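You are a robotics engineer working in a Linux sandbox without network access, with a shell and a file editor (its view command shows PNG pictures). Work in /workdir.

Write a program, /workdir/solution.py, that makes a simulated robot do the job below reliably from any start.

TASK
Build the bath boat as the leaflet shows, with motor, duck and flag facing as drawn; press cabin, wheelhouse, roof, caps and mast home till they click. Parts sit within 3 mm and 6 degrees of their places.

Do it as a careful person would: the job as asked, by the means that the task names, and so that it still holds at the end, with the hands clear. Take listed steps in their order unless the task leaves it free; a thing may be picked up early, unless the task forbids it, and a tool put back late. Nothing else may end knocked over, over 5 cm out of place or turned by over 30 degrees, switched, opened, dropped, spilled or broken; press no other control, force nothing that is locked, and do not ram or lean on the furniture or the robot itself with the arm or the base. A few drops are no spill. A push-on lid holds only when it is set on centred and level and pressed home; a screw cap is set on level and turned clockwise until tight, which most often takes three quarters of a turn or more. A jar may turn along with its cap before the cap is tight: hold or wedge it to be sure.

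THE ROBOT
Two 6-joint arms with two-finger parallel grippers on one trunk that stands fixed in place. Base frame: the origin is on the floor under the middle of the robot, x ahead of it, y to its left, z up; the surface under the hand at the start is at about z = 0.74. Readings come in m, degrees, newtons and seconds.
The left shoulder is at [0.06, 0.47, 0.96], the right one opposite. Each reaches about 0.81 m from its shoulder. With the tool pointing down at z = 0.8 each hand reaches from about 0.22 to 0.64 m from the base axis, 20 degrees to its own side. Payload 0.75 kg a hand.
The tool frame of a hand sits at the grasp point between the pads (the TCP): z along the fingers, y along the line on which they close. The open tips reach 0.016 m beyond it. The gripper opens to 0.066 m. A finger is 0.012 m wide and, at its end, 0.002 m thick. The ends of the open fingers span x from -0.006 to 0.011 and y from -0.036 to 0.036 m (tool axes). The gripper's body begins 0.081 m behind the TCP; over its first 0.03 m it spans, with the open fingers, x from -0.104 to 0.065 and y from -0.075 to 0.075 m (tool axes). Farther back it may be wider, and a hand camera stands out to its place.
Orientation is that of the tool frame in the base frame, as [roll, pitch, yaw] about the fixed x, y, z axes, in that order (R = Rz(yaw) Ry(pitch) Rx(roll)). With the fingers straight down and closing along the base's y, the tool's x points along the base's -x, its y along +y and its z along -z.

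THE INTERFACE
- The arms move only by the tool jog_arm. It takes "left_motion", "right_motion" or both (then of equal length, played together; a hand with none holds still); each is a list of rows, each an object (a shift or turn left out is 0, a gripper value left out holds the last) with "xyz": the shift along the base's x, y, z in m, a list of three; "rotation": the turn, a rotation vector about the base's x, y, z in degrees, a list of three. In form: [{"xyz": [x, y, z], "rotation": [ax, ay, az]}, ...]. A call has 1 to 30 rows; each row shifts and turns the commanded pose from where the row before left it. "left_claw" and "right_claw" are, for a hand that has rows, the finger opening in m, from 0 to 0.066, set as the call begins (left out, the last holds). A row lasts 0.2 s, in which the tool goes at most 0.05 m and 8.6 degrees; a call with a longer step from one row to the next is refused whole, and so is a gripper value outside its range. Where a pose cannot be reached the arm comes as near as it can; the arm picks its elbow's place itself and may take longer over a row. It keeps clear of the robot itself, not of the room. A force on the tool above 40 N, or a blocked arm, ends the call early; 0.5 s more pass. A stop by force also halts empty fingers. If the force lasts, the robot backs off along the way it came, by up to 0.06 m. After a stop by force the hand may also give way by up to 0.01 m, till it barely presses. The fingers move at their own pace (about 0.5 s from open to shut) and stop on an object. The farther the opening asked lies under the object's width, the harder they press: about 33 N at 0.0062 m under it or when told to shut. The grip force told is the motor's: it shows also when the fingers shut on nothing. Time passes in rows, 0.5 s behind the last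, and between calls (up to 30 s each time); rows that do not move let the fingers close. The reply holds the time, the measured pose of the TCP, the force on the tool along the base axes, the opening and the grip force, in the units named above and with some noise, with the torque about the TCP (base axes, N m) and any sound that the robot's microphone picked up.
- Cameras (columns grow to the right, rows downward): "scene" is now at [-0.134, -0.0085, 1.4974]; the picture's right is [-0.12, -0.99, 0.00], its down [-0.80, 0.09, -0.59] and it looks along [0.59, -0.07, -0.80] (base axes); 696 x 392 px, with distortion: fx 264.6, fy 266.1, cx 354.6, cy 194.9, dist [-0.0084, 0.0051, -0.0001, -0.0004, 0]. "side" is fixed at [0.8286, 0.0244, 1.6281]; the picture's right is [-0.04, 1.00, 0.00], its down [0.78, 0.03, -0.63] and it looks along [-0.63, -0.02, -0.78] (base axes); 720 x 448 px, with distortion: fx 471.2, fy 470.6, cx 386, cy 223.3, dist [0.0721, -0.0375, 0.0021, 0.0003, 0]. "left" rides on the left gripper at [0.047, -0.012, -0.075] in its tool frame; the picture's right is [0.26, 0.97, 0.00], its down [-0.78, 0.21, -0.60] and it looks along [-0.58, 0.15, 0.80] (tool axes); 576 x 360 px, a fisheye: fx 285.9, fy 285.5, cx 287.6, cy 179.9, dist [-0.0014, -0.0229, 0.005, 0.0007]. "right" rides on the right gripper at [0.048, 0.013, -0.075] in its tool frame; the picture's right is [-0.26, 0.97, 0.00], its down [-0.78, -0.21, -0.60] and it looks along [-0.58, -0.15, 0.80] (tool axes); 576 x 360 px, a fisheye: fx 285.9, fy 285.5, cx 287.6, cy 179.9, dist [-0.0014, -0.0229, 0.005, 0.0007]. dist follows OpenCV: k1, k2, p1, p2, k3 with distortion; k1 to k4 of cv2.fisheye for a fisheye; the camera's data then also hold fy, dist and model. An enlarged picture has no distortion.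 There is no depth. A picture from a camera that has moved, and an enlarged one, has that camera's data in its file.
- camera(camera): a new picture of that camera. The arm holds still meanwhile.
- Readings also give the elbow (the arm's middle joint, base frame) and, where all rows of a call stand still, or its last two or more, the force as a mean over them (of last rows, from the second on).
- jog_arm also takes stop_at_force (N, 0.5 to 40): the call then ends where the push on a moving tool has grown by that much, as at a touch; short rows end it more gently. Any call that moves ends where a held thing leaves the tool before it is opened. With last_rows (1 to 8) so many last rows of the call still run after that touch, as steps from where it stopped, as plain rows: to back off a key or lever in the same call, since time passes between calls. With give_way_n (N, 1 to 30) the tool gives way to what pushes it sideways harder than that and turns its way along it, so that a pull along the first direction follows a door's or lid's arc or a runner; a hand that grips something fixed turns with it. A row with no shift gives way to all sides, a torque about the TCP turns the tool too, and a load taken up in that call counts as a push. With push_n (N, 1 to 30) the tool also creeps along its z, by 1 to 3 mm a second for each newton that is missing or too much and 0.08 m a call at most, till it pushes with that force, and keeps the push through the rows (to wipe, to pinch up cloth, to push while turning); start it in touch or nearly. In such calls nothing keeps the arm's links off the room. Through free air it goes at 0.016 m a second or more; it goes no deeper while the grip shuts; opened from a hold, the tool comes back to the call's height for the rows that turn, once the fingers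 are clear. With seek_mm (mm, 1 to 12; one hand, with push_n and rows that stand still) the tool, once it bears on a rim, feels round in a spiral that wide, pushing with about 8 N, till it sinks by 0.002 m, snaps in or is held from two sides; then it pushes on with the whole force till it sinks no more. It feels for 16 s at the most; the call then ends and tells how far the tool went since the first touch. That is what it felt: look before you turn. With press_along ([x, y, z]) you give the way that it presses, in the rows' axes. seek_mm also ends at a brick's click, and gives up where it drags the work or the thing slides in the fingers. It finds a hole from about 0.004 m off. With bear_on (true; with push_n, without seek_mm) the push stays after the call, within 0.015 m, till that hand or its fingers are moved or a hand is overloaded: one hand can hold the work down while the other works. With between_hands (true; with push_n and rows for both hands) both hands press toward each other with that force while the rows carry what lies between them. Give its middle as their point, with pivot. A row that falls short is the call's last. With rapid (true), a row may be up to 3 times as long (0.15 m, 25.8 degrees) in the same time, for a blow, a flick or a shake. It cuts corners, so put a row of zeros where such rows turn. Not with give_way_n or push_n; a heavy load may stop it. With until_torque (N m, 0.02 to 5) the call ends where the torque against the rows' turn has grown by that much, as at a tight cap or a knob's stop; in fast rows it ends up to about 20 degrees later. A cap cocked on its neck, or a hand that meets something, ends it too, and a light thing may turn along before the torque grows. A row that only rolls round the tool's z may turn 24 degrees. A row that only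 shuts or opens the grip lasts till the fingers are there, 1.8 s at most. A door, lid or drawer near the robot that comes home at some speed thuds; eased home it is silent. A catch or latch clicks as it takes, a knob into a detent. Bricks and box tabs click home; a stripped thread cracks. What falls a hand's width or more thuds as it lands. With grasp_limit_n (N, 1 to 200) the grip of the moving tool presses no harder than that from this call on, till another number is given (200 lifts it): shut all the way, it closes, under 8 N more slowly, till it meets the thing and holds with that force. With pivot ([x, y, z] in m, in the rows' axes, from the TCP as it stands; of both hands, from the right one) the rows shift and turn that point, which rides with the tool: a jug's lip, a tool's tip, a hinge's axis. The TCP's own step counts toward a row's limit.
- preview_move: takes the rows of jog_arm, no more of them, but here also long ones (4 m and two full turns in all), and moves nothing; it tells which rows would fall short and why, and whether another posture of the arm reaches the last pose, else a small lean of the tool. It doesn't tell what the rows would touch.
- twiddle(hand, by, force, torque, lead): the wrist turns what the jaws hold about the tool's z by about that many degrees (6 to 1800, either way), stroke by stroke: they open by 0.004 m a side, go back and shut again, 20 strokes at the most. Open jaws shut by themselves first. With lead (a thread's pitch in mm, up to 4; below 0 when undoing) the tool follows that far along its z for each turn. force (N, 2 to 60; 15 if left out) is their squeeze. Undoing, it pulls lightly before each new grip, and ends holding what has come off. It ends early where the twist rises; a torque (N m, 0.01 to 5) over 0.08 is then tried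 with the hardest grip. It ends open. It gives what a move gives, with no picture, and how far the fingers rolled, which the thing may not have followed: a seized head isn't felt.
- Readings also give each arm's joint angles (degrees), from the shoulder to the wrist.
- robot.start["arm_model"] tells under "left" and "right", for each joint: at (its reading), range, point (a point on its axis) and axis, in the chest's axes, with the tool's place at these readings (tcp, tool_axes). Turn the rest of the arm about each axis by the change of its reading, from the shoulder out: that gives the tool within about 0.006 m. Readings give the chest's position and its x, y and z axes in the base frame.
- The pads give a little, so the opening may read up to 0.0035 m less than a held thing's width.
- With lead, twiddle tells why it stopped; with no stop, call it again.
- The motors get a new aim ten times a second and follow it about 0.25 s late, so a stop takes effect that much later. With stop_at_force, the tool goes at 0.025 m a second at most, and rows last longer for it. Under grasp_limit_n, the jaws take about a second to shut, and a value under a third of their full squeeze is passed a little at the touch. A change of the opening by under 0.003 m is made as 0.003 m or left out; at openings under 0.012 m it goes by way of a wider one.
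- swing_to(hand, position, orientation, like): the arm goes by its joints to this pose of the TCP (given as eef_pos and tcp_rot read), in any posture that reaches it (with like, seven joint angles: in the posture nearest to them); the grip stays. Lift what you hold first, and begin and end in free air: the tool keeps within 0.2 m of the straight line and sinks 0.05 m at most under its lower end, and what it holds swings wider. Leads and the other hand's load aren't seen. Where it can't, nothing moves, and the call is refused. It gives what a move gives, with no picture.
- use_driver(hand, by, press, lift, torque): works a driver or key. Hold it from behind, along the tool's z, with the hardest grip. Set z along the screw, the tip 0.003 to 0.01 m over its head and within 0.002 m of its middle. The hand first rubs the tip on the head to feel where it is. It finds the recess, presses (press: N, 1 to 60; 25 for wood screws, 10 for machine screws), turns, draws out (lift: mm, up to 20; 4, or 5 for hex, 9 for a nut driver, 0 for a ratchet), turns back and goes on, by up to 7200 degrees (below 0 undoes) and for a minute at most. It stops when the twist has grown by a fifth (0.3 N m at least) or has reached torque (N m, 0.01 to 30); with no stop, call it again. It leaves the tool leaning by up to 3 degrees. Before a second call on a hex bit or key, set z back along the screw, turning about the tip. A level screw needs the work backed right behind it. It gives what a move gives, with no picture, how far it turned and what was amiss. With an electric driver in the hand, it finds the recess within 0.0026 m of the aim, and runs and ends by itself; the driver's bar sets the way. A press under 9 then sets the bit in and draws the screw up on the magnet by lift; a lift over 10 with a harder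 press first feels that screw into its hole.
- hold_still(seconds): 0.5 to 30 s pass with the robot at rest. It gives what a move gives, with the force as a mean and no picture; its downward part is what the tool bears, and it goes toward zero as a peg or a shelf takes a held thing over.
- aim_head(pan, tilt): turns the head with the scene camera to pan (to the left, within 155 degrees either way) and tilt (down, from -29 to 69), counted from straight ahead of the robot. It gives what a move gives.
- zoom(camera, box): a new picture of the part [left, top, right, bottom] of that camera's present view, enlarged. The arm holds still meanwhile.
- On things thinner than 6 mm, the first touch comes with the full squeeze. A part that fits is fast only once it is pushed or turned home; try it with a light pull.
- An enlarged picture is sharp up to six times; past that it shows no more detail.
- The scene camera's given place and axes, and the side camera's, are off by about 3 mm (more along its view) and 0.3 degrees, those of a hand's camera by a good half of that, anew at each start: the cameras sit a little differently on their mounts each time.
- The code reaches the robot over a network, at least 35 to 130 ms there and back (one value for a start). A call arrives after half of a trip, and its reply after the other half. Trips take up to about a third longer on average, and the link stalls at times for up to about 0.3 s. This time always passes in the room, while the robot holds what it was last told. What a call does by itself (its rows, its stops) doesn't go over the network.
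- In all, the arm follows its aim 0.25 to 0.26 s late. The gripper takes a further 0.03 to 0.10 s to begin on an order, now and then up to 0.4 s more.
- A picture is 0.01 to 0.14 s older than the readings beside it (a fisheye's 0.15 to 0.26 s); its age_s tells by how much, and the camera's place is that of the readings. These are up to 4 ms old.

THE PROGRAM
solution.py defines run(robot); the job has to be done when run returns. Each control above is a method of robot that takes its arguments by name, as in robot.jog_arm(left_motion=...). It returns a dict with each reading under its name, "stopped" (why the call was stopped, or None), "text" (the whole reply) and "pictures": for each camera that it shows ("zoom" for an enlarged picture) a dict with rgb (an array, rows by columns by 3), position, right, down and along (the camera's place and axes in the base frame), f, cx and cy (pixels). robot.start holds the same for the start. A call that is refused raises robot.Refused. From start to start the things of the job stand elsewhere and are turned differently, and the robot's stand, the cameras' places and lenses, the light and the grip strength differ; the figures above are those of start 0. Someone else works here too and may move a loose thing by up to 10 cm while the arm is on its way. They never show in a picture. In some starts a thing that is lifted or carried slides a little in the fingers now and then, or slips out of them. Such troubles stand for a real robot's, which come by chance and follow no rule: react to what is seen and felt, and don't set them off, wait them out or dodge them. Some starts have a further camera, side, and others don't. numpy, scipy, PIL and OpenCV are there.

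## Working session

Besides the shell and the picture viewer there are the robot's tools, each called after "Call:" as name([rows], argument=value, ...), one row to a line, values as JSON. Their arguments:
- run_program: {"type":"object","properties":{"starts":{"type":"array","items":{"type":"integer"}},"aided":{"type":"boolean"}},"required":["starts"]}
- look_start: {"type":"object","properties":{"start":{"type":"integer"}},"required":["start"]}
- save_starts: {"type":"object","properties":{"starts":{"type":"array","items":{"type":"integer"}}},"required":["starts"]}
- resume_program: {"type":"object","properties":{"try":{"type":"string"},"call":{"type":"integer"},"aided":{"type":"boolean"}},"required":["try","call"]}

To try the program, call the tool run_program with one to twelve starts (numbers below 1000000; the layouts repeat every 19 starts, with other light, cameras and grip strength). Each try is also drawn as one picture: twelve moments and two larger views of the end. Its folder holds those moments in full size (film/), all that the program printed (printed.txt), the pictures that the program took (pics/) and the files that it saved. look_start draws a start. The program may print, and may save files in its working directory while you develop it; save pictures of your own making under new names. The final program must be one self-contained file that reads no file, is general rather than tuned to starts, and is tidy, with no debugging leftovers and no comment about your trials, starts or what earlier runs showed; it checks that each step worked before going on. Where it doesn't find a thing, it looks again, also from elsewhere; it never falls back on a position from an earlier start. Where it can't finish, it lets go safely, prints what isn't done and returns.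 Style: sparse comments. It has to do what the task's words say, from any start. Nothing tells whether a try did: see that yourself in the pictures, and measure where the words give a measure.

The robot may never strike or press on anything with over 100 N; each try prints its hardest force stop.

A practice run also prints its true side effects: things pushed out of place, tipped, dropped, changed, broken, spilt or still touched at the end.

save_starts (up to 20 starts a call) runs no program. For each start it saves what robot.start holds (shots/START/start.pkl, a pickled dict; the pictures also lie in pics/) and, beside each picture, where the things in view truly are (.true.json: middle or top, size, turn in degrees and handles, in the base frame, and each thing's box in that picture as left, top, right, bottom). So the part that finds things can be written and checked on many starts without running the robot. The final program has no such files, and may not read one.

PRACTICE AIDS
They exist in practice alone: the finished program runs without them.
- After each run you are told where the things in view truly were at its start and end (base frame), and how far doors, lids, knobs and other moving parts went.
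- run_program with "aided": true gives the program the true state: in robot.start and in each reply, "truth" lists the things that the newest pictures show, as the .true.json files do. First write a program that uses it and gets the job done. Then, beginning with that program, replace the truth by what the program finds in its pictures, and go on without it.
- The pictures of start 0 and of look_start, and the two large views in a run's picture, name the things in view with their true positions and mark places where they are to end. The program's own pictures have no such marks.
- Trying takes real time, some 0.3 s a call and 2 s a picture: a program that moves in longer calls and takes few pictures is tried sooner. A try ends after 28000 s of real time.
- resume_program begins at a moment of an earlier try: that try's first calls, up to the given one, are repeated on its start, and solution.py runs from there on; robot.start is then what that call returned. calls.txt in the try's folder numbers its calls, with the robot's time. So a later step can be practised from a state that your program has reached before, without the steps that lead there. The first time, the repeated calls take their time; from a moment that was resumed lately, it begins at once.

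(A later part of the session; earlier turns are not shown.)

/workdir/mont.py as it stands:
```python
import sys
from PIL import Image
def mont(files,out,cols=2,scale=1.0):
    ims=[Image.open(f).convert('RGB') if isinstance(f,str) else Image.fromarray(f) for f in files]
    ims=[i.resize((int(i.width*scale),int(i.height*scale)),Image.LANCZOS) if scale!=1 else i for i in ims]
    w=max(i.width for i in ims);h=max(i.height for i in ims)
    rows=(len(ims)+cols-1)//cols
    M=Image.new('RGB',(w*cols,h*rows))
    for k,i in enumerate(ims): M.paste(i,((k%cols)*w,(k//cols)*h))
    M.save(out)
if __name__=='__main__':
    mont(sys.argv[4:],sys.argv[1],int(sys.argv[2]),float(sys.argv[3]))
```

View /tmp/a.png

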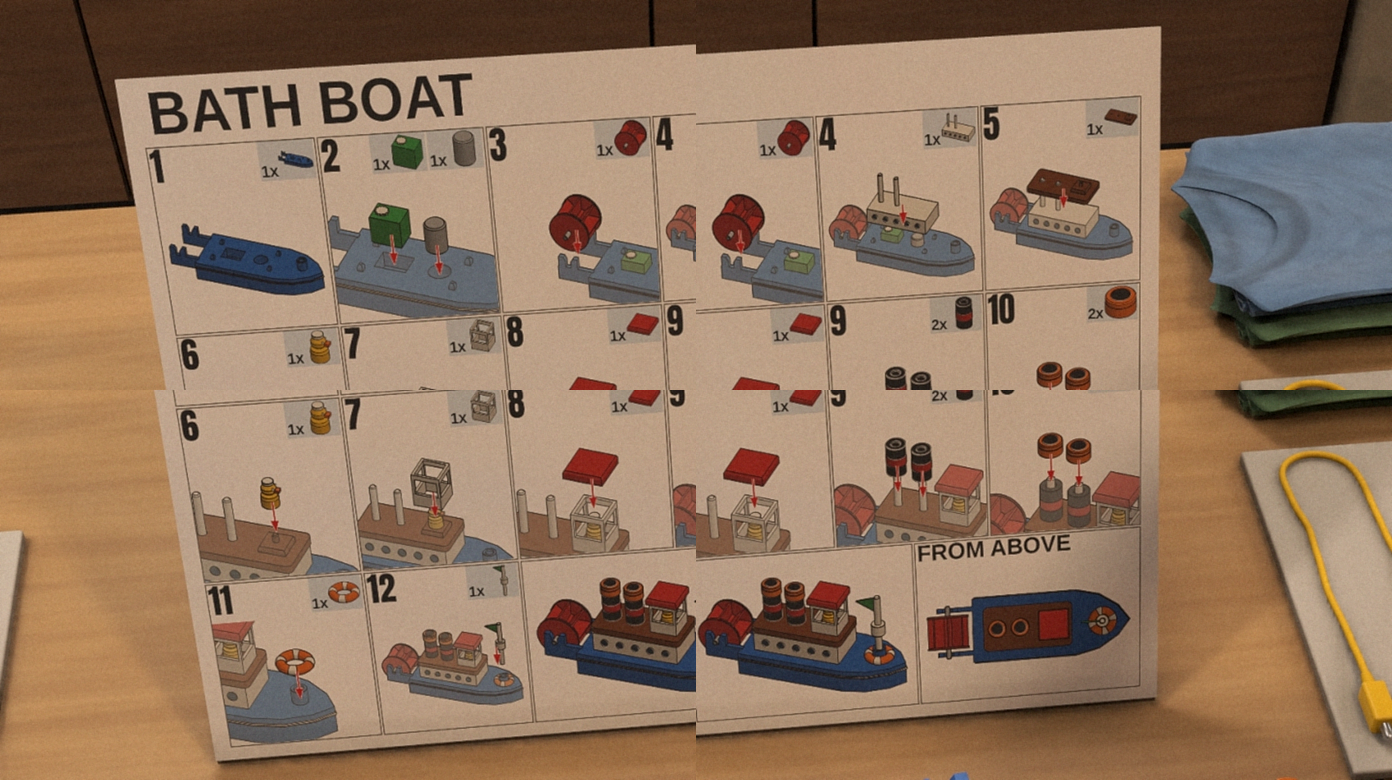

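View /tmp/b.png

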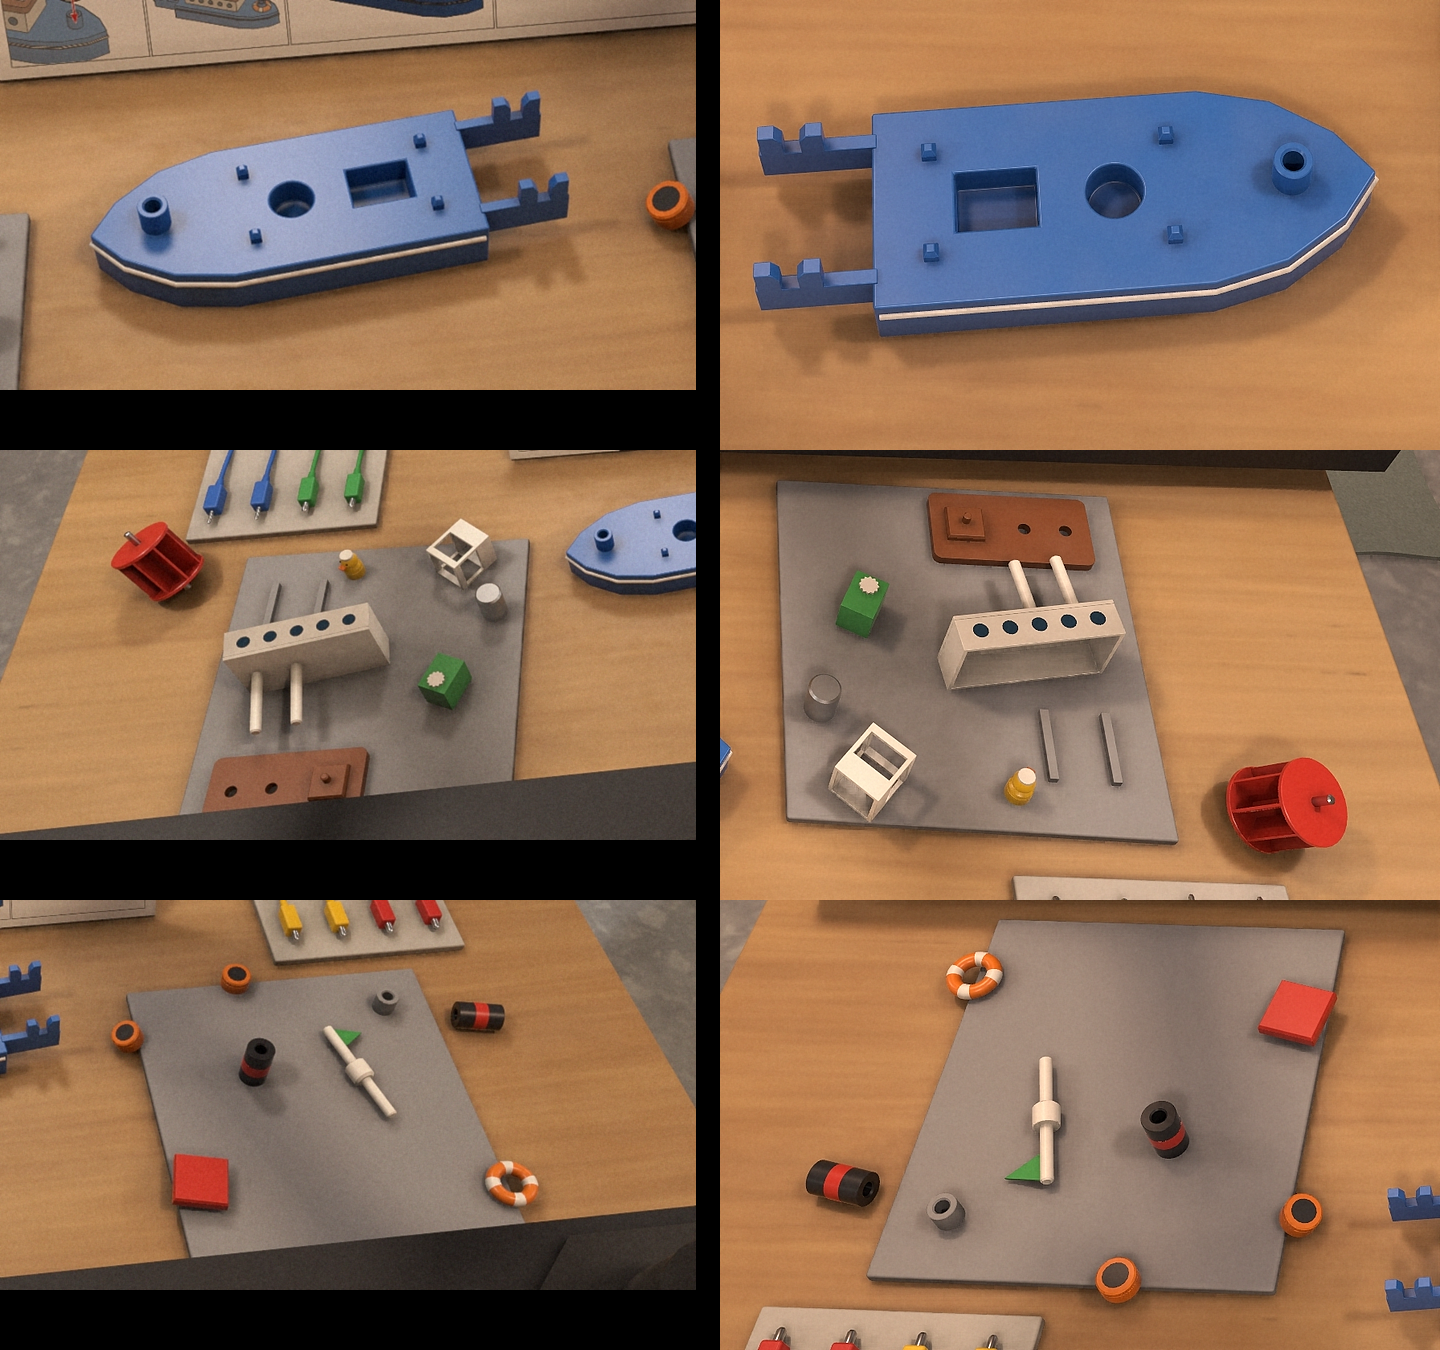

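```bash
cd /workdir; cat > truthlib.py <<'E'
import json,glob
def truth(s):
    rows=[];seen=set()
    for f in sorted(glob.glob(f'/workdir/shots/{s}/pics/*.true.json')):
        for t in json.load(open(f))['things']:
            k=(t['name'],tuple(t['centre']))
            if k in seen: continue
            seen.add(k); rows.append(t)
    return rows
E
python3 - <<'E'
from truthlib import *
import collections
D=collections.defaultdict(list)
for s in range(19):
    for t in truth(s): D[t['name']].append((s,t))
for n,l in D.items():
    print(n,set(tuple(t['size']) for s,t in l))
    print('  '+'; '.join(f"{s}:({t['centre'][0]*1000:.0f},{t['centre'][1]*1000:.0f},{t['centre'][2]*1000:.0f}) y{t['yaw']:.0f} t{t['tilt']}" for s,t in l))
E
```

```text
toy boat hull {(0.251, 0.084, 0.046)}
  0:(431,-16,763) y97 t0; 1:(501,-48,763) y120 t0; 2:(435,-126,763) y162 t0; 3:(471,50,763) y-104 t0; 4:(423,-94,763) y-150 t0; 5:(452,15,763) y-126 t0; 6:(406,29,763) y105 t0; 7:(373,24,763) y-85 t0; 8:(415,67,763) y110 t0; 9:(415,-34,763) y-9 t0; 10:(464,44,763) y115 t0; 11:(409,-47,763) y171 t0; 12:(466,24,763) y101 t0; 13:(340,-80,763) y-104 t0; 14:(407,-90,763) y78 t0; 15:(339,20,763) y159 t0; 16:(426,-117,763) y74 t0; 17:(457,22,763) y1 t0; 18:(426,-50,763) y-124 t0
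ballast weight {(0.022, 0.022, 0.03)}
  0:(375,171,763) y-109 t0; 1:(445,139,751) y173 t90; 2:(464,109,763) y-50 t0; 3:(394,329,763) y-93 t0; 4:(427,162,763) y-115 t0; 5:(550,243,763) y125 t0; 6:(462,299,763) y-173 t0; 7:(413,235,763) y163 t0; 8:(408,256,763) y33 t0; 9:(370,127,763) y122 t0; 10:(471,480,751) y4 t90; 11:(406,185,763) y-13 t0; 12:(321,279,763) y-6 t0; 13:(347,135,763) y150 t0; 14:(436,375,751) y2 t90; 15:(377,249,763) y-20 t0; 16:(385,46,763) y77 t0; 17:(586,272,751) y90 t90; 18:(370,183,763) y87 t0
clockwork motor {(0.032, 0.024, 0.032)}
  0:(302,204,764) y-26 t0; 1:(562,182,752) y64 t90; 2:(500,354,761) y138 t22; 3:(461,479,756) y-90 t90; 4:(498,199,764) y126 t0; 5:(515,163,752) y169 t90; 6:(525,245,756) y2 t90; 7:(259,169,752) y165 t90; 8:(360,215,752) y0 t90; 9:(524,216,752) y81 t90; 10:(527,336,764) y-66 t0; 11:(457,120,764) y43 t0; 12:(462,199,760) y90 t22; 13:(428,73,752) y-48 t90; 14:(467,266,763) y-89 t7; 15:(482,231,752) y-137 t90; 16:(283,45,764) y-92 t0; 17:(444,255,764) y144 t0; 18:(424,293,764) y22 t0
paddle wheel {(0.054, 0.07, 0.054)}
  0:(444,457,772) y146 t118; 1:(530,287,775) y56 t0; 2:(362,223,775) y-175 t0; 3:(478,307,775) y-129 t0; 4:(338,185,775) y180 t0; 5:(498,392,775) y-87 t2; 6:(452,406,775) y-97 t2; 7:(417,379,775) y19 t7; 8:(441,503,771) y0 t26; 9:(465,289,775) y-98 t0; 10:(510,248,775) y101 t0; 11:(507,400,766) y-145 t146; 12:(443,409,775) y-91 t2; 13:(394,300,775) y-91 t2; 14:(391,115,775) y-2 t0; 15:(402,439,775) y-93 t2; 16:(417,238,775) y105 t0; 17:(505,395,775) y-90 t2; 18:(367,390,775) y13 t0
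upper deck {(0.116, 0.058, 0.022)}
  0:(228,321,759) y-91 t0; 1:(329,348,759) y-97 t0; 2:(265,265,759) y-87 t0; 3:(285,370,759) y-90 t0; 4:(268,293,759) y-87 t0; 5:(329,358,759) y-87 t0; 6:(281,400,759) y-97 t0; 7:(217,372,759) y-94 t0; 8:(277,415,759) y-91 t0; 9:(266,256,759) y-86 t0; 10:(316,364,759) y-88 t0; 11:(285,270,759) y-90 t0; 12:(272,386,759) y-91 t0; 13:(224,277,759) y-91 t0; 14:(228,257,759) y-89 t0; 15:(231,423,759) y-93 t0; 16:(296,241,759) y179 t0; 17:(335,370,759) y-90 t0; 18:(228,367,759) y-97 t0
duck captain {(0.02, 0.017, 0.027)}
  0:(430,297,761) y144 t0; 1:(451,220,761) y68 t0; 2:(414,236,761) y103 t0; 3:(398,267,761) y-80 t0; 4:(473,154,761) y3 t0; 5:(607,184,749) y-69 t82; 6:(354,299,761) y-156 t0; 7:(270,243,761) y-67 t0; 8:(495,357,761) y-56 t0; 9:(255,363,749) y155 t97; 10:(447,237,761) y141 t0; 11:(454,210,761) y-93 t0; 12:(282,286,761) y-121 t0; 13:(435,151,761) y-36 t0; 14:(281,157,761) y89 t0; 15:(477,335,749) y-57 t97; 16:(296,307,753) y-105 t0; 17:(488,444,761) y163 t0; 18:(474,336,750) y-85 t78
boat funnel {(0.021, 0.021, 0.036)}
  0:(369,-294,766) y-28 t0; 0:(406,-494,751) y168 t90; 1:(423,-225,766) y-108 t0; 1:(531,-359,766) y65 t0; 2:(469,-484,766) y63 t0; 2:(441,-347,766) y78 t0; 3:(397,-345,766) y-21 t0; 3:(409,-151,758) y2 t0; 4:(323,-233,751) y-179 t90; 4:(384,-275,766) y-170 t0; 5:(407,-230,766) y-81 t0; 5:(339,-392,766) y166 t0; 6:(377,-350,766) y126 t0; 6:(296,-181,766) y-175 t0; 7:(366,-202,766) y39 t0; 7:(432,-234,766) y-59 t0; 8:(397,-138,766) y114 t0; 8:(443,-168,766) y158 t0; 9:(345,-166,758) y-5 t0; 9:(457,-536,751) y1 t90; 10:(347,-325,766) y-1 t0; 10:(515,-432,751) y-179 t90; 11:(522,-522,755) y-104 t75; 11:(446,-442,766) y17 t0; 12:(500,-295,766) y-31 t0; 12:(413,-358,766) y-86 t0; 13:(444,-391,766) y-75 t0; 13:(231,-484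,766) y9 t0; 14:(352,-263,766) y60 t0; 14:(449,-497,766) y45 t0; 15:(491,-220,751) y105 t90; 15:(353,-130,766) y127 t0; 16:(346,-486,766) y-122 t0; 16:(228,-425,766) y-108 t0; 17:(540,-128,751) y-2 t90; 17:(516,-448,751) y174 t90; 18:(316,-248,766) y-91 t0; 18:(421,-450,766) y8 t0
toy life ring {(0.036, 0.036, 0.01)}
  0:(248,-459,753) y162 t0; 1:(357,-217,750) y-98 t18; 2:(313,-368,753) y-164 t0; 3:(365,-395,753) y-68 t0; 4:(369,-426,753) y175 t0; 5:(405,-397,753) y-124 t0; 6:(432,-355,753) y101 t0; 7:(271,-180,753) y178 t0; 8:(510,-297,753) y71 t0; 9:(416,-306,753) y-171 t0; 10:(444,-152,751) y-177 t21; 11:(327,-515,752) y-123 t24; 12:(285,-301,753) y-92 t0; 13:(373,-413,753) y36 t0; 14:(328,-512,752) y28 t26; 15:(390,-204,753) y127 t0; 16:(406,-460,753) y-42 t0; 17:(392,-401,753) y47 t0; 18:(269,-373,753) y100 t0
boat cabin {(0.11, 0.056, 0.079)}
  0:(311,308,776) y-81 t90; 1:(418,338,787) y-97 t0; 2:(341,354,776) y-93 t91; 3:(376,443,776) y-89 t90; 4:(358,297,787) y-87 t0; 5:(419,362,787) y-87 t0; 6:(370,389,787) y-97 t0; 7:(307,366,787) y-94 t0; 8:(408,363,776) y104 t90; 9:(356,262,787) y-86 t0; 10:(389,442,776) y-105 t90; 11:(375,270,787) y-90 t0; 12:(362,384,787) y-91 t0; 13:(314,275,787) y-91 t0; 14:(318,259,787) y-89 t0; 15:(321,418,787) y-93 t0; 16:(310,132,776) y-81 t90; 17:(425,369,787) y-90 t0; 18:(292,227,776) y21 t90
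wheelhouse {(0.034, 0.034, 0.042)}
  0:(428,199,765) y-44 t90; 1:(334,179,765) y-86 t90; 2:(343,134,765) y25 t90; 3:(320,195,764) y-90 t79; 4:(454,268,765) y-18 t90; 5:(352,259,765) y-21 t90; 6:(296,277,765) y-138 t90; 7:(321,221,765) y-106 t90; 8:(316,311,765) y-120 t90; 9:(319,98,765) y-149 t90; 10:(362,239,765) y93 t90; 11:(531,197,762) y1 t81; 12:(305,203,762) y-102 t90; 13:(411,206,765) y41 t90; 14:(325,93,765) y-57 t90; 15:(269,259,765) y-156 t90; 16:(414,163,765) y69 t90; 17:(372,251,765) y65 t90; 18:(467,138,757) y122 t90
wheelhouse roof {(0.04, 0.04, 0.015)}
  0:(273,-228,755) y166 t0; 1:(448,-451,755) y-137 t0; 2:(321,-305,755) y-72 t0; 3:(481,-214,755) y126 t0; 4:(312,-501,755) y32 t0; 5:(347,-332,755) y116 t0; 6:(388,-179,755) y154 t0; 7:(335,-331,755) y-122 t0; 8:(336,-104,752) y-97 t28; 9:(386,-473,755) y-52 t0; 10:(430,-408,755) y43 t0; 11:(375,-289,755) y-60 t0; 12:(362,-282,755) y-70 t0; 13:(329,-279,755) y129 t0; 14:(264,-322,755) y-67 t0; 15:(265,-326,755) y93 t0; 16:(283,-392,755) y-26 t0; 17:(376,-182,755) y58 t0; 18:(312,-464,753) y-168 t23
funnel cap {(0.024, 0.024, 0.013)}
  0:(417,-202,751) y-83 t26; 0:(464,-303,754) y78 t0; 1:(508,-304,754) y3 t0; 1:(565,-416,752) y109 t30; 2:(341,-451,754) y-139 t0; 2:(406,-401,754) y112 t0; 3:(321,-206,754) y-12 t0; 3:(436,-417,754) y-89 t0; 4:(500,-299,754) y-89 t0; 4:(375,-488,754) y-50 t0; 5:(524,-302,754) y-164 t0; 5:(466,-397,754) y42 t0; 6:(362,-408,754) y-63 t0; 6:(292,-374,754) y-90 t0; 7:(423,-358,754) y18 t0; 7:(411,-304,754) y172 t0; 8:(399,-369,753) y141 t38; 8:(297,-305,754) y-179 t0; 9:(470,-262,754) y-40 t0; 9:(334,-383,754) y-7 t0; 10:(384,-232,754) y117 t0; 10:(526,-279,754) y-128 t0; 11:(332,-415,754) y30 t0; 11:(296,-362,754) y-49 t0; 12:(282,-217,754) y-72 t0; 12:(346,-404,754) y176 t0; 13:(320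,-346,754) y-96 t0; 13:(320,-470,754) y104 t0; 14:(377,-308,754) y-172 t0; 14:(405,-261,754) y6 t0; 15:(341,-359,751) y66 t27; 15:(308,-176,754) y-70 t0; 16:(460,-513,752) y-81 t35; 16:(316,-532,754) y128 t0; 17:(375,-337,754) y-164 t0; 17:(525,-209,754) y128 t0; 18:(351,-290,754) y51 t0; 18:(351,-360,754) y-56 t0
flag mast {(0.037, 0.017, 0.092)}
  0:(361,-385,754) y106 t90; 1:(460,-339,754) y117 t90; 2:(413,-484,751) y-24 t90; 3:(511,-330,760) y103 t95; 4:(433,-256,748) y53 t83; 5:(556,-426,748) y-67 t97; 6:(490,-399,754) y-100 t90; 7:(290,-401,746) y-80 t90; 8:(322,-171,754) y-80 t90; 9:(462,-439,754) y92 t90; 10:(404,-335,754) y17 t90; 11:(430,-315,754) y148 t90; 12:(471,-165,751) y-146 t90; 13:(430,-321,752) y110 t90; 14:(457,-354,751) y164 t90; 15:(237,-158,754) y-2 t90; 16:(392,-385,754) y-83 t90; 17:(356,-276,754) y27 t90; 18:(239,-224,754) y25 t90
boat parts board {(0.25, 0.27, 0.014)}
  0:(322,273,747) y-91 t0; 1:(418,293,747) y-97 t0; 2:(363,226,747) y-87 t0; 5:(426,317,747) y-87 t0; 6:(370,344,747) y-97 t0; 7:(309,321,747) y-94 t0; 9:(364,217,747) y-86 t0; 10:(412,321,747) y-88 t0; 11:(380,225,747) y-90 t0; 12:(366,339,747) y-91 t0; 14:(324,214,747) y-89 t0; 15:(323,373,747) y-93 t0
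boat trim board {(0.25, 0.27, 0.024)}
  3:(372,-293,752) y-91 t0; 4:(380,-385,752) y-90 t0; 8:(378,-239,752) y-91 t0; 13:(321,-388,752) y-93 t0; 16:(315,-446,752) y-86 t0; 17:(430,-285,752) y-90 t0; 18:(319,-331,752) y-90 t0
```

```bash
cd /workdir; python3 - <<'E'
import pickle
from mont import mont
import numpy as np
ims=[]
for s in range(19):
    d=pickle.load(open(f'shots/{s}/start.pkl','rb'))
    p=d['pictures']
    sc=p['scene']
    print(s,list(p.keys()),np.round(sc['position'],3),d['head pan, tilt'],sc['rgb'].shape,round(sc['f']),p['left']['rgb'].shape,p['left']['f'],p['left'].get('model'),d['chest position'],np.round(d['arm_model']['left']['point'][1],3),np.round(d['arm_model']['right']['point'][1],3), d['left_eef_pos'],d['right_eef_pos'])
    ims.append(sc['rgb'])
mont(ims[:9],'/tmp/a.png',3,0.9)
mont(ims[9:],'/tmp/b.png',3,0.9)
E
```

```text
0 ['scene', 'right', 'left', 'side'] [-0.134 -0.008  1.497] [-6.7, 53.6] (392, 696, 3) 265 (360, 576, 3) 285.9 fisheye [-0.0001, 0.0001, 0.9601] [0.06 0.47 0.  ] [ 0.06 -0.47  0.  ] [0.3496, 0.2301, 1.0602] [0.2807, -0.0735, 1.0688]
1 ['scene', 'right', 'left', 'side'] [-0.139 -0.009  1.491] [-7.7, 58.5] (392, 696, 3) 320 (360, 576, 3) 285.9 fisheye [0.0, -0.0, 0.9599] [0.06 0.47 0.  ] [ 0.06 -0.47  0.  ] [0.3336, 0.1192, 1.0428] [0.3369, -0.1087, 1.0206]
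2 ['scene', 'right', 'left', 'side'] [-0.132 -0.002  1.499] [-1.7, 52.2] (392, 696, 3) 277 (360, 576, 3) 285.9 fisheye [-0.0, 0.0001, 0.9601] [0.06 0.47 0.  ] [ 0.06 -0.47  0.  ] [0.3519, 0.0333, 0.9598] [0.3464, -0.2349, 1.0473]
3 ['scene', 'right', 'left', 'side'] [-0.143  0.021  1.49 ] [18.4, 59.3] (392, 696, 3) 263 (360, 576, 3) 285.9 fisheye [-0.0001, 0.0001, 0.96] [0.06 0.47 0.  ] [ 0.06 -0.47  0.  ] [0.3629, 0.2094, 1.0583] [0.3301, -0.1283, 1.0038]
4 ['scene', 'right', 'left', 'side'] [-0.139 -0.01   1.492] [-8.6, 58.3] (392, 696, 3) 297 (360, 576, 3) 285.9 fisheye [0.0001, 0.0003, 0.9601] [0.06 0.47 0.  ] [ 0.06 -0.47  0.  ] [0.2768, 0.0863, 1.0782] [0.3718, -0.1911, 1.0]
5 ['scene', 'right', 'left', 'side'] [-0.137  0.02   1.496] [15.9, 54.4] (392, 696, 3) 237 (360, 576, 3) 285.9 fisheye [-0.0, -0.0001, 0.9599] [0.06 0.47 0.  ] [ 0.06 -0.47  0.  ] [0.3948, 0.2257, 1.0168] [0.3379, -0.1061, 1.0003]
6 ['scene', 'right', 'left', 'side'] [-0.134  0.003  1.497] [2.4, 53.7] (392, 696, 3) 257 (360, 576, 3) 285.9 fisheye [0.0001, -0.0001, 0.96] [0.06 0.47 0.  ] [ 0.06 -0.47  0.  ] [0.4299, 0.2632, 1.0086] [0.321, -0.1499, 1.011]
7 ['scene', 'right', 'left', 'side'] [-0.126  0.011  1.51 ] [8.0, 44.1] (392, 696, 3) 246 (360, 576, 3) 285.9 fisheye [0.0003, -0.0001, 0.9599] [0.06 0.47 0.  ] [ 0.06 -0.47  0.  ] [0.383, 0.1678, 0.9608] [0.2738, -0.0966, 1.0842]
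8 ['scene', 'right', 'left', 'side'] [-0.148  0.024  1.487] [22.2, 62.0] (392, 696, 3) 239 (360, 576, 3) 285.9 fisheye [0.0001, 0.0, 0.9601] [0.06 0.47 0.  ] [ 0.06 -0.47  0.  ] [0.3493, 0.2298, 1.058] [0.3478, -0.0643, 0.9898]
9 ['scene', 'right', 'left', 'side'] [-0.141 -0.008  1.489] [-6.9, 60.5] (392, 696, 3) 282 (360, 576, 3) 285.9 fisheye [0.0, 0.0001, 0.96] [0.06 0.47 0.  ] [ 0.06 -0.47  0.  ] [0.3087, 0.1741, 1.0638] [0.3306, -0.1275, 1.0443]
10 ['scene', 'right', 'left', 'side'] [-0.13   0.002  1.502] [1.9, 50.5] (392, 696, 3) 299 (360, 576, 3) 285.9 fisheye [-0.0001, -0.0, 0.96] [0.06 0.47 0.  ] [ 0.06 -0.47  0.  ] [0.3479, 0.2324, 1.0363] [0.3347, -0.1161, 1.0136]
11 ['scene', 'right', 'left', 'side'] [-1.280e-01 -1.000e-03  1.505e+00] [-0.5, 47.8] (392, 696, 3) 269 (360, 576, 3) 285.9 fisheye [-0.0001, 0.0001, 0.9601] [0.06 0.47 0.  ] [ 0.06 -0.47  0.  ] [0.341, 0.0934, 1.0175] [0.3609, -0.2114, 1.0262]
12 ['scene', 'right', 'left', 'side'] [-0.142  0.016  1.49 ] [14.2, 59.8] (392, 696, 3) 261 (360, 576, 3) 285.9 fisheye [0.0001, 0.0001, 0.96] [0.06 0.47 0.  ] [ 0.06 -0.47  0.  ] [0.358, 0.2163, 0.99] [0.2845, -0.0561, 1.0689]
13 ['scene', 'right', 'left', 'side'] [-0.151 -0.015  1.482] [-15.0, 67.5] (392, 696, 3) 289 (360, 576, 3) 285.9 fisheye [0.0, 0.0001, 0.96] [0.06 0.47 0.  ] [ 0.06 -0.47  0.  ] [0.2845, 0.0546, 1.0499] [0.3628, -0.2088, 1.015]
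14 ['scene', 'right', 'left', 'side'] [-0.152 -0.02   1.483] [-20.1, 66.3] (392, 696, 3) 275 (360, 576, 3) 285.9 fisheye [0.0001, 0.0, 0.9601] [0.06 0.47 0.  ] [ 0.06 -0.47  0.  ] [0.3474, 0.064, 0.9614] [0.3549, -0.221, 1.0112]
15 ['scene', 'right', 'left', 'side'] [-0.145 -0.004  1.485] [-3.6, 64.0] (392, 696, 3) 278 (360, 576, 3) 285.9 fisheye [0.0, 0.0, 0.9601] [0.06 0.47 0.  ] [ 0.06 -0.47  0.  ] [0.3999, 0.258, 1.0559] [0.2798, -0.0759, 1.0599]
16 ['scene', 'right', 'left', 'side'] [-1.490e-01  1.000e-03  1.482e+00] [0.8, 67.4] (392, 696, 3) 239 (360, 576, 3) 285.9 fisheye [-0.0001, -0.0001, 0.9599] [0.06 0.47 0.  ] [ 0.06 -0.47  0.  ] [0.3536, -0.0079, 0.9589] [0.3472, -0.3388, 0.9925]
17 ['scene', 'right', 'left', 'side'] [-0.125 -0.002  1.511] [-1.2, 43.7] (392, 696, 3) 249 (360, 576, 3) 285.9 fisheye [0.0001, 0.0, 0.9602] [0.06 0.47 0.  ] [ 0.06 -0.47  0.  ] [0.3445, 0.2381, 1.0873] [0.3391, -0.1021, 1.0396]
18 ['scene', 'right', 'left', 'side'] [-0.147 -0.019  1.486] [-17.2, 62.9] (392, 696, 3) 244 (360, 576, 3) 285.9 fisheye [-0.0001, 0.0001, 0.9601] [0.06 0.47 0.  ] [ 0.06 -0.47  0.  ] [0.3366, 0.1102, 1.0022] [0.3662, -0.2015, 0.9921]
```

View /tmp/a.png

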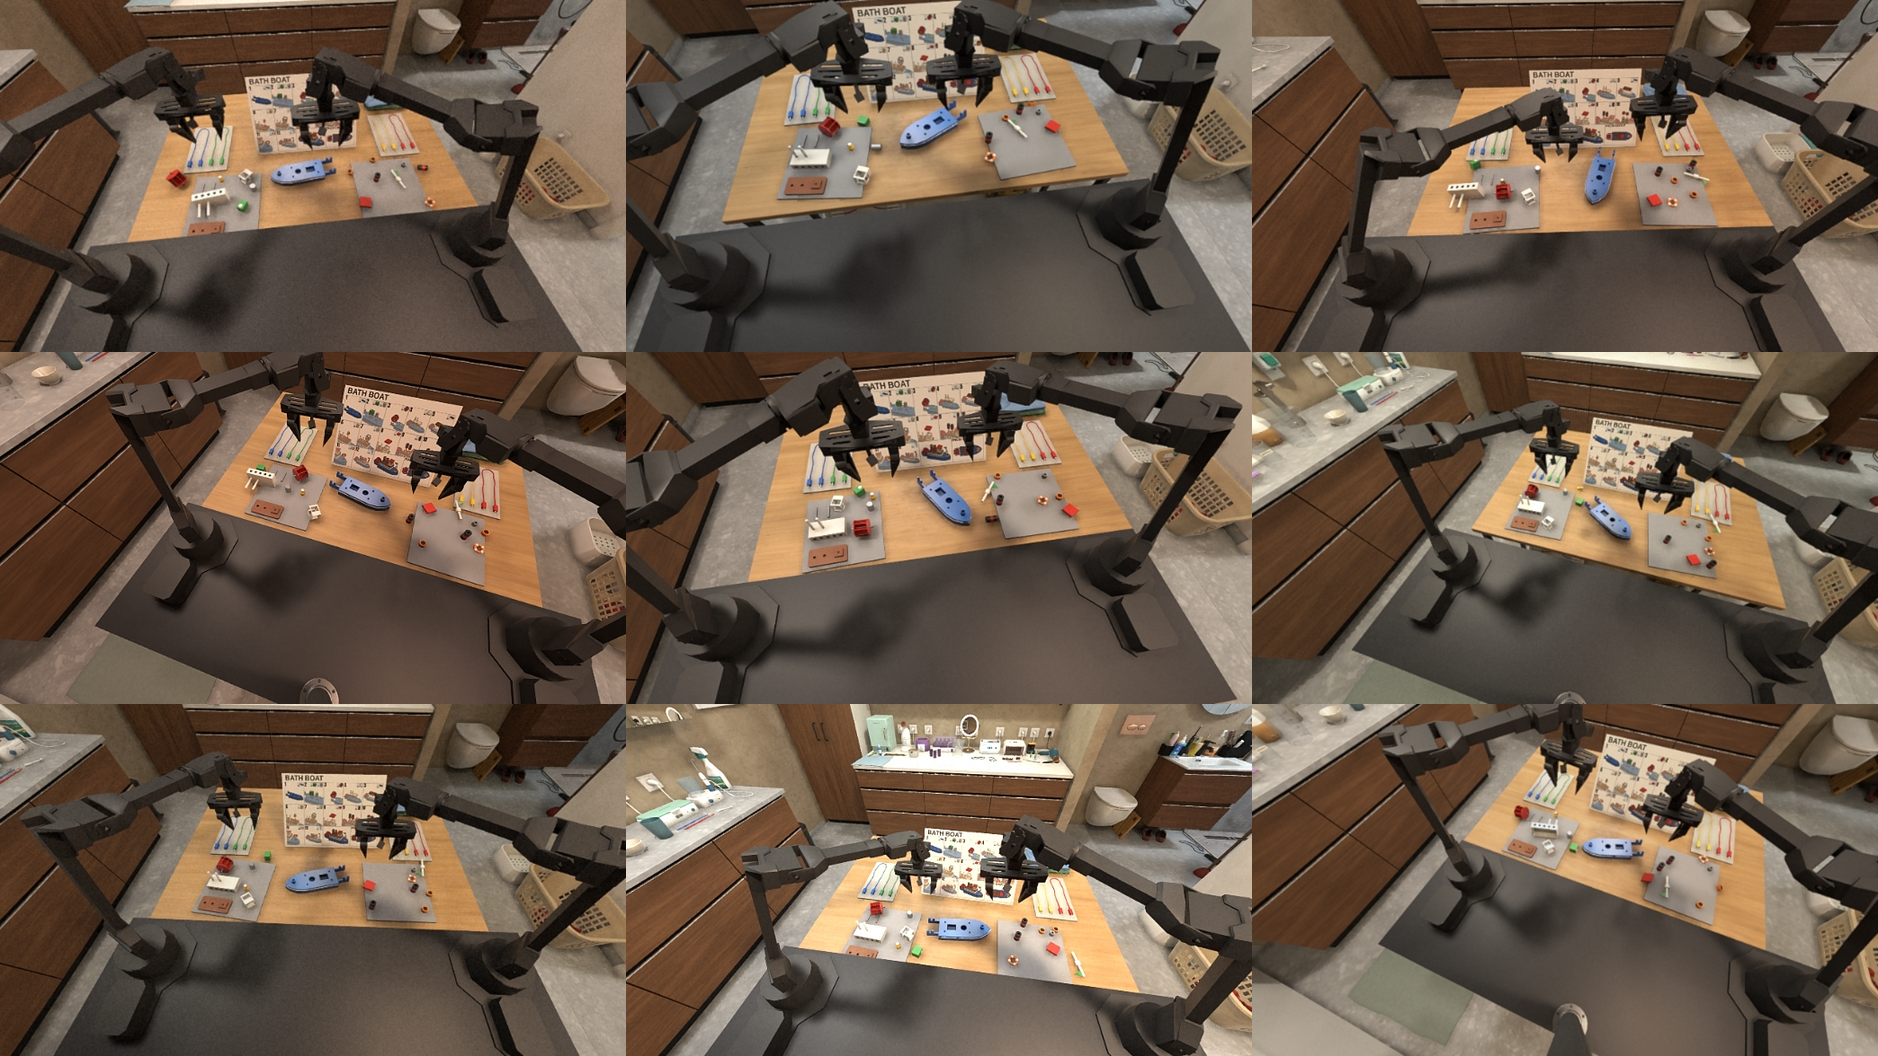

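```bash
cd /workdir; cat > solution.py <<'E'
import numpy as np, time, os, pickle
from scipy.spatial.transform import Rotation as Rot
def run(robot):
    t0=time.time()
    print('start',t0,os.cpu_count())
    a=np.random.rand(600,600); t=time.time(); 
    for i in range(20): np.sin(a)
    print('bench',time.time()-t)
    log=[]
    def jog(**k):
        t=time.time()
        r=robot.jog_arm(**k)
        log.append((k,{a:b for a,b in r.items() if a not in('pictures',)},time.time()-t))
        return r
    s=robot.start
    log.append(({}, {a:b for a,b in s.items() if a not in('pictures',)},0))
    def mv(dl,dr,n=None,rl=(0,0,0),rr=(0,0,0)):
        n=n or int(max(1,np.ceil(max(np.linalg.norm(dl),np.linalg.norm(dr))/0.04),np.ceil(max(np.linalg.norm(rl),np.linalg.norm(rr))/8)))
        return jog(left_motion=[{'xyz':list(np.array(dl)/n),'rotation':list(np.array(rl)/n)}]*n,right_motion=[{'xyz':list(np.array(dr)/n),'rotation':list(np.array(rr)/n)}]*n)
    mv(np.array([0.33,0.33,1.0])-s['left_eef_pos'],np.array([0.33,-0.2,1.0])-s['right_eef_pos'])
    mv([0,0,0],[0,0.2,-0.1])
    for i in range(3): mv([0,0,0],[0,0,0])
    for ax in (2,0,1):
        for sg in (1,-1,-1,1):
            for i in range(5):
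                d=np.zeros(3); d[ax]=sg*0.002
                mv(d,d)
    for ax in (0,1,2):
        for sg in (1,-1,-1,1):
            for i in range(3):
                d=np.zeros(3); d[ax]=sg*1.0
                mv([0,0,0],[0,0,0],rl=d,rr=d)
    rng=np.random.default_rng(int(abs(s['left_eef_pos'][0]*1e4)))
    pl=np.zeros(3);pr=np.zeros(3);Rl=Rot.identity();Rr=Rot.identity()
    for i in range(60):
        nl=rng.uniform([-0.08,-0.15,-0.1],[0.12,0.15,0.05]); nr=rng.uniform([-0.05,-0.5,0.0],[0.08,-0.08,0.12])
        Nl=Rot.from_euler('xyz',rng.uniform([-30,-30,-80],[30,30,80]),degrees=True);Nr=Rot.from_euler('xyz',rng.uniform([-30,-30,-80],[30,30,80]),degrees=True)
        mv(nl-pl,nr-pr,rl=(Nl*Rl.inv()).as_rotvec(degrees=True),rr=(Nr*Rr.inv()).as_rotvec(degrees=True))
        pl,pr,Rl,Rr=nl,nr,Nl,Nr
    pickle.dump(log,open('log.pkl','wb'))
    t=time.time(); robot.camera(camera='left'); print('cam',time.time()-t)
    t=time.time(); robot.zoom(camera='left',box=[200,100,376,210]); print('zoom',time.time()-t)
    t=time.time(); robot.zoom(camera='scene',box=[200,100,376,210]); print('zoom',time.time()-t)
    print('end',time.time(),time.time()-t0)
E
```

```text
(no output)
```

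Call:
run_program(starts=[0,1,2,3])

```text
start 0: the program ran to its end; ended at 263 s after 164 calls; force stops 0; side effects: none; picture: runs/003_start0/film.png
truly, at the start (base frame, m): toy boat hull middle [0.431, -0.016, 0.763], turned 97.0 degrees; ballast weight middle [0.375, 0.171, 0.763], turned -109.0 degrees; clockwork motor middle [0.302, 0.204, 0.764], turned -26.0 degrees; paddle wheel middle [0.444, 0.457, 0.772], turned 146.0 degrees; upper deck middle [0.228, 0.321, 0.759], turned -91.0 degrees; duck captain middle [0.43, 0.297, 0.761], turned 144.0 degrees; boat funnel middle [0.369, -0.294, 0.766], turned -28.0 degrees; boat funnel middle [0.406, -0.494, 0.751], turned 168.0 degrees; toy life ring middle [0.248, -0.459, 0.753], turned 162.0 degrees; boat cabin middle [0.311, 0.308, 0.776], turned -81.0 degrees; wheelhouse middle [0.428, 0.199, 0.765], turned -44.0 degrees; wheelhouse roof middle [0.273, -0.228, 0.755], turned 166.0 degrees; funnel cap middle [0.417, -0.202, 0.751], turned -83.0 degrees; funnel cap middle [0.464, -0.303, 0.754], turned 78.0 degrees; flag mast middle [0.361, -0.385, 0.754], turned 106.0 degrees; boat parts board middle [0.322, 0.273, 0.747], turned -91.0 degrees
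truly, at the end (base frame, m): toy boat hull middle [0.431, -0.016, 0.763], turned 97.0 degrees; ballast weight middle [0.375, 0.171, 0.763], turned -109.0 degrees; clockwork motor middle [0.302, 0.204, 0.764], turned -26.0 degrees; paddle wheel middle [0.444, 0.457, 0.772], turned 146.0 degrees; upper deck middle [0.228, 0.321, 0.759], turned -91.0 degrees; duck captain middle [0.43, 0.297, 0.761], turned 144.0 degrees; boat funnel middle [0.369, -0.294, 0.766], turned -28.0 degrees; boat funnel middle [0.406, -0.494, 0.751], turned 168.0 degrees; toy life ring middle [0.248, -0.459, 0.753], turned 162.0 degrees; boat cabin middle [0.311, 0.308, 0.776], turned -81.0 degrees; wheelhouse middle [0.428, 0.199, 0.765], turned -44.0 degrees; wheelhouse roof middle [0.273, -0.228, 0.755], turned 166.0 degrees; funnel cap middle [0.417, -0.202, 0.751], turned -83.0 degrees; funnel cap middle [0.464, -0.303, 0.754], turned 78.0 degrees; flag mast middle [0.361, -0.385, 0.754], turned 106.0 degrees; boat trim board middle [0.33, -0.335, 0.752], turned -90.0 degrees
start 1798641531.9496121 2
bench 0.07529926300048828
cam 0.6775660514831543
zoom 0.5177013874053955
zoom 0.3875589370727539
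end 1798641692.15455 160.2049379348755

start 1: the program ran to its end; ended at 265 s after 164 calls; force stops 0; side effects: none; picture: runs/003_start1/film.png
truly, at the start (base frame, m): toy boat hull middle [0.501, -0.048, 0.763], turned 120.0 degrees; ballast weight middle [0.445, 0.139, 0.751], turned 173.0 degrees; clockwork motor middle [0.562, 0.182, 0.752], turned 64.0 degrees; paddle wheel middle [0.53, 0.287, 0.775], turned 56.0 degrees; upper deck middle [0.329, 0.348, 0.759], turned -97.0 degrees; duck captain middle [0.451, 0.22, 0.761], turned 68.0 degrees; boat funnel middle [0.423, -0.225, 0.766], turned -108.0 degrees; boat funnel middle [0.531, -0.359, 0.766], turned 65.0 degrees; toy life ring middle [0.357, -0.217, 0.75], turned -98.0 degrees; boat cabin middle [0.418, 0.338, 0.787], turned -97.0 degrees; wheelhouse middle [0.334, 0.179, 0.765], turned -86.0 degrees; wheelhouse roof middle [0.448, -0.451, 0.755], turned -137.0 degrees; funnel cap middle [0.508, -0.304, 0.754], turned 3.0 degrees; funnel cap middle [0.565, -0.416, 0.752], turned 109.0 degrees; flag mast middle [0.46, -0.339, 0.754], turned 117.0 degrees; boat parts board middle [0.418, 0.293, 0.747], turned -97.0 degrees
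truly, at the end (base frame, m): toy boat hull middle [0.501, -0.048, 0.763], turned 120.0 degrees; ballast weight middle [0.445, 0.139, 0.751], turned 173.0 degrees; clockwork motor middle [0.562, 0.182, 0.752], turned 64.0 degrees; paddle wheel middle [0.53, 0.287, 0.775], turned 56.0 degrees; upper deck middle [0.329, 0.348, 0.759], turned -97.0 degrees; duck captain middle [0.451, 0.22, 0.761], turned 68.0 degrees; boat funnel middle [0.423, -0.225, 0.766], turned -108.0 degrees; boat funnel middle [0.531, -0.359, 0.766], turned 65.0 degrees; toy life ring middle [0.357, -0.217, 0.75], turned -98.0 degrees; boat cabin middle [0.418, 0.338, 0.787], turned -97.0 degrees; wheelhouse middle [0.334, 0.179, 0.765], turned -86.0 degrees; wheelhouse roof middle [0.448, -0.451, 0.755], turned -137.0 degrees; funnel cap middle [0.508, -0.304, 0.754], turned 3.0 degrees; funnel cap middle [0.565, -0.416, 0.752], turned 109.0 degrees; flag mast middle [0.46, -0.339, 0.754], turned 117.0 degrees; boat parts board middle [0.418, 0.293, 0.747], turned -97.0 degrees
start 1798641531.7568803 2
bench 0.14284205436706543
cam 0.7401373386383057
zoom 0.5519075393676758
zoom 0.3833000659942627
end 1798641689.7010546 157.94417428970337

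start 2: the program ran to its end; ended at 250 s after 164 calls; force stops 0; side effects: none; picture: runs/003_start2/film.png
truly, at the start (base frame, m): toy boat hull middle [0.435, -0.126, 0.763], turned 162.0 degrees; ballast weight middle [0.464, 0.109, 0.763], turned -50.0 degrees; clockwork motor middle [0.5, 0.354, 0.761], turned 138.0 degrees; paddle wheel middle [0.362, 0.223, 0.775], turned -175.0 degrees; upper deck middle [0.265, 0.265, 0.759], turned -87.0 degrees; duck captain middle [0.414, 0.236, 0.761], turned 103.0 degrees; boat funnel middle [0.469, -0.484, 0.766], turned 63.0 degrees; boat funnel middle [0.441, -0.347, 0.766], turned 78.0 degrees; toy life ring middle [0.313, -0.368, 0.753], turned -164.0 degrees; boat cabin middle [0.341, 0.354, 0.776], turned -93.0 degrees; wheelhouse middle [0.343, 0.134, 0.765], turned 25.0 degrees; wheelhouse roof middle [0.321, -0.305, 0.755], turned -72.0 degrees; funnel cap middle [0.341, -0.451, 0.754], turned -139.0 degrees; funnel cap middle [0.406, -0.401, 0.754], turned 112.0 degrees; flag mast middle [0.413, -0.484, 0.751], turned -24.0 degrees; boat parts board middle [0.363, 0.226, 0.747], turned -87.0 degrees
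truly, at the end (base frame, m): toy boat hull middle [0.435, -0.126, 0.763], turned 162.0 degrees; ballast weight middle [0.464, 0.109, 0.763], turned -50.0 degrees; clockwork motor middle [0.5, 0.354, 0.761], turned 138.0 degrees; paddle wheel middle [0.362, 0.223, 0.775], turned -175.0 degrees; upper deck middle [0.265, 0.265, 0.759], turned -87.0 degrees; duck captain middle [0.414, 0.236, 0.761], turned 103.0 degrees; boat funnel middle [0.469, -0.484, 0.766], turned 63.0 degrees; boat funnel middle [0.441, -0.347, 0.766], turned 78.0 degrees; toy life ring middle [0.313, -0.368, 0.753], turned -164.0 degrees; boat cabin middle [0.341, 0.354, 0.776], turned -93.0 degrees; wheelhouse middle [0.343, 0.134, 0.765], turned 25.0 degrees; wheelhouse roof middle [0.321, -0.305, 0.755], turned -72.0 degrees; funnel cap middle [0.341, -0.451, 0.754], turned -139.0 degrees; funnel cap middle [0.406, -0.401, 0.754], turned 112.0 degrees; flag mast middle [0.413, -0.484, 0.751], turned -24.0 degrees; boat trim board middle [0.364, -0.381, 0.752], turned -93.0 degrees
start 1798641530.958165 2
bench 0.07536506652832031
cam 1.0520107746124268
zoom 0.6020896434783936
zoom 0.40052342414855957
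end 1798641680.4938745 149.53570985794067

start 3: the program ran to its end; ended at 254 s after 164 calls; force stops 0; side effects: none; picture: runs/003_start3/film.png
truly, at the start (base frame, m): toy boat hull middle [0.471, 0.05, 0.763], turned -104.0 degrees; ballast weight middle [0.394, 0.329, 0.763], turned -93.0 degrees; clockwork motor middle [0.461, 0.479, 0.756], turned -90.0 degrees; paddle wheel middle [0.478, 0.307, 0.775], turned -129.0 degrees; upper deck middle [0.285, 0.37, 0.759], turned -90.0 degrees; duck captain middle [0.398, 0.267, 0.761], turned -80.0 degrees; boat funnel middle [0.397, -0.345, 0.766], turned -21.0 degrees; boat funnel middle [0.409, -0.151, 0.758], turned 2.0 degrees; toy life ring middle [0.365, -0.395, 0.753], turned -68.0 degrees; boat cabin middle [0.376, 0.443, 0.776], turned -89.0 degrees; wheelhouse middle [0.32, 0.195, 0.764], turned -90.0 degrees; wheelhouse roof middle [0.481, -0.214, 0.755], turned 126.0 degrees; funnel cap middle [0.321, -0.206, 0.754], turned -12.0 degrees; funnel cap middle [0.436, -0.417, 0.754], turned -89.0 degrees; flag mast middle [0.511, -0.33, 0.76], turned 103.0 degrees; boat trim board middle [0.372, -0.293, 0.752], turned -91.0 degrees
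truly, at the end (base frame, m): toy boat hull middle [0.471, 0.05, 0.763], turned -104.0 degrees; ballast weight middle [0.394, 0.329, 0.763], turned -93.0 degrees; clockwork motor middle [0.461, 0.479, 0.756], turned -90.0 degrees; paddle wheel middle [0.478, 0.307, 0.775], turned -129.0 degrees; upper deck middle [0.285, 0.37, 0.759], turned -90.0 degrees; duck captain middle [0.398, 0.267, 0.761], turned -80.0 degrees; boat funnel middle [0.397, -0.345, 0.766], turned -21.0 degrees; boat funnel middle [0.409, -0.151, 0.758], turned 2.0 degrees; toy life ring middle [0.365, -0.395, 0.753], turned -68.0 degrees; boat cabin middle [0.376, 0.443, 0.776], turned -89.0 degrees; wheelhouse middle [0.32, 0.195, 0.764], turned -90.0 degrees; wheelhouse roof middle [0.481, -0.214, 0.755], turned 126.0 degrees; funnel cap middle [0.321, -0.206, 0.754], turned -12.0 degrees; funnel cap middle [0.436, -0.417, 0.754], turned -89.0 degrees; flag mast middle [0.511, -0.33, 0.76], turned 103.0 degrees; boat parts board middle [0.38, 0.325, 0.747], turned -90.0 degrees
start 1798641532.1331284 2
bench 0.074371337890625
cam 0.6852817535400391
zoom 0.5162177085876465
zoom 0.35988903045654297
end 1798641682.6124382 150.479309797287
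```

```bash
cd /workdir; ls runs
```

```text
002_start0
003_start0
003_start1
003_start2
003_start3
```

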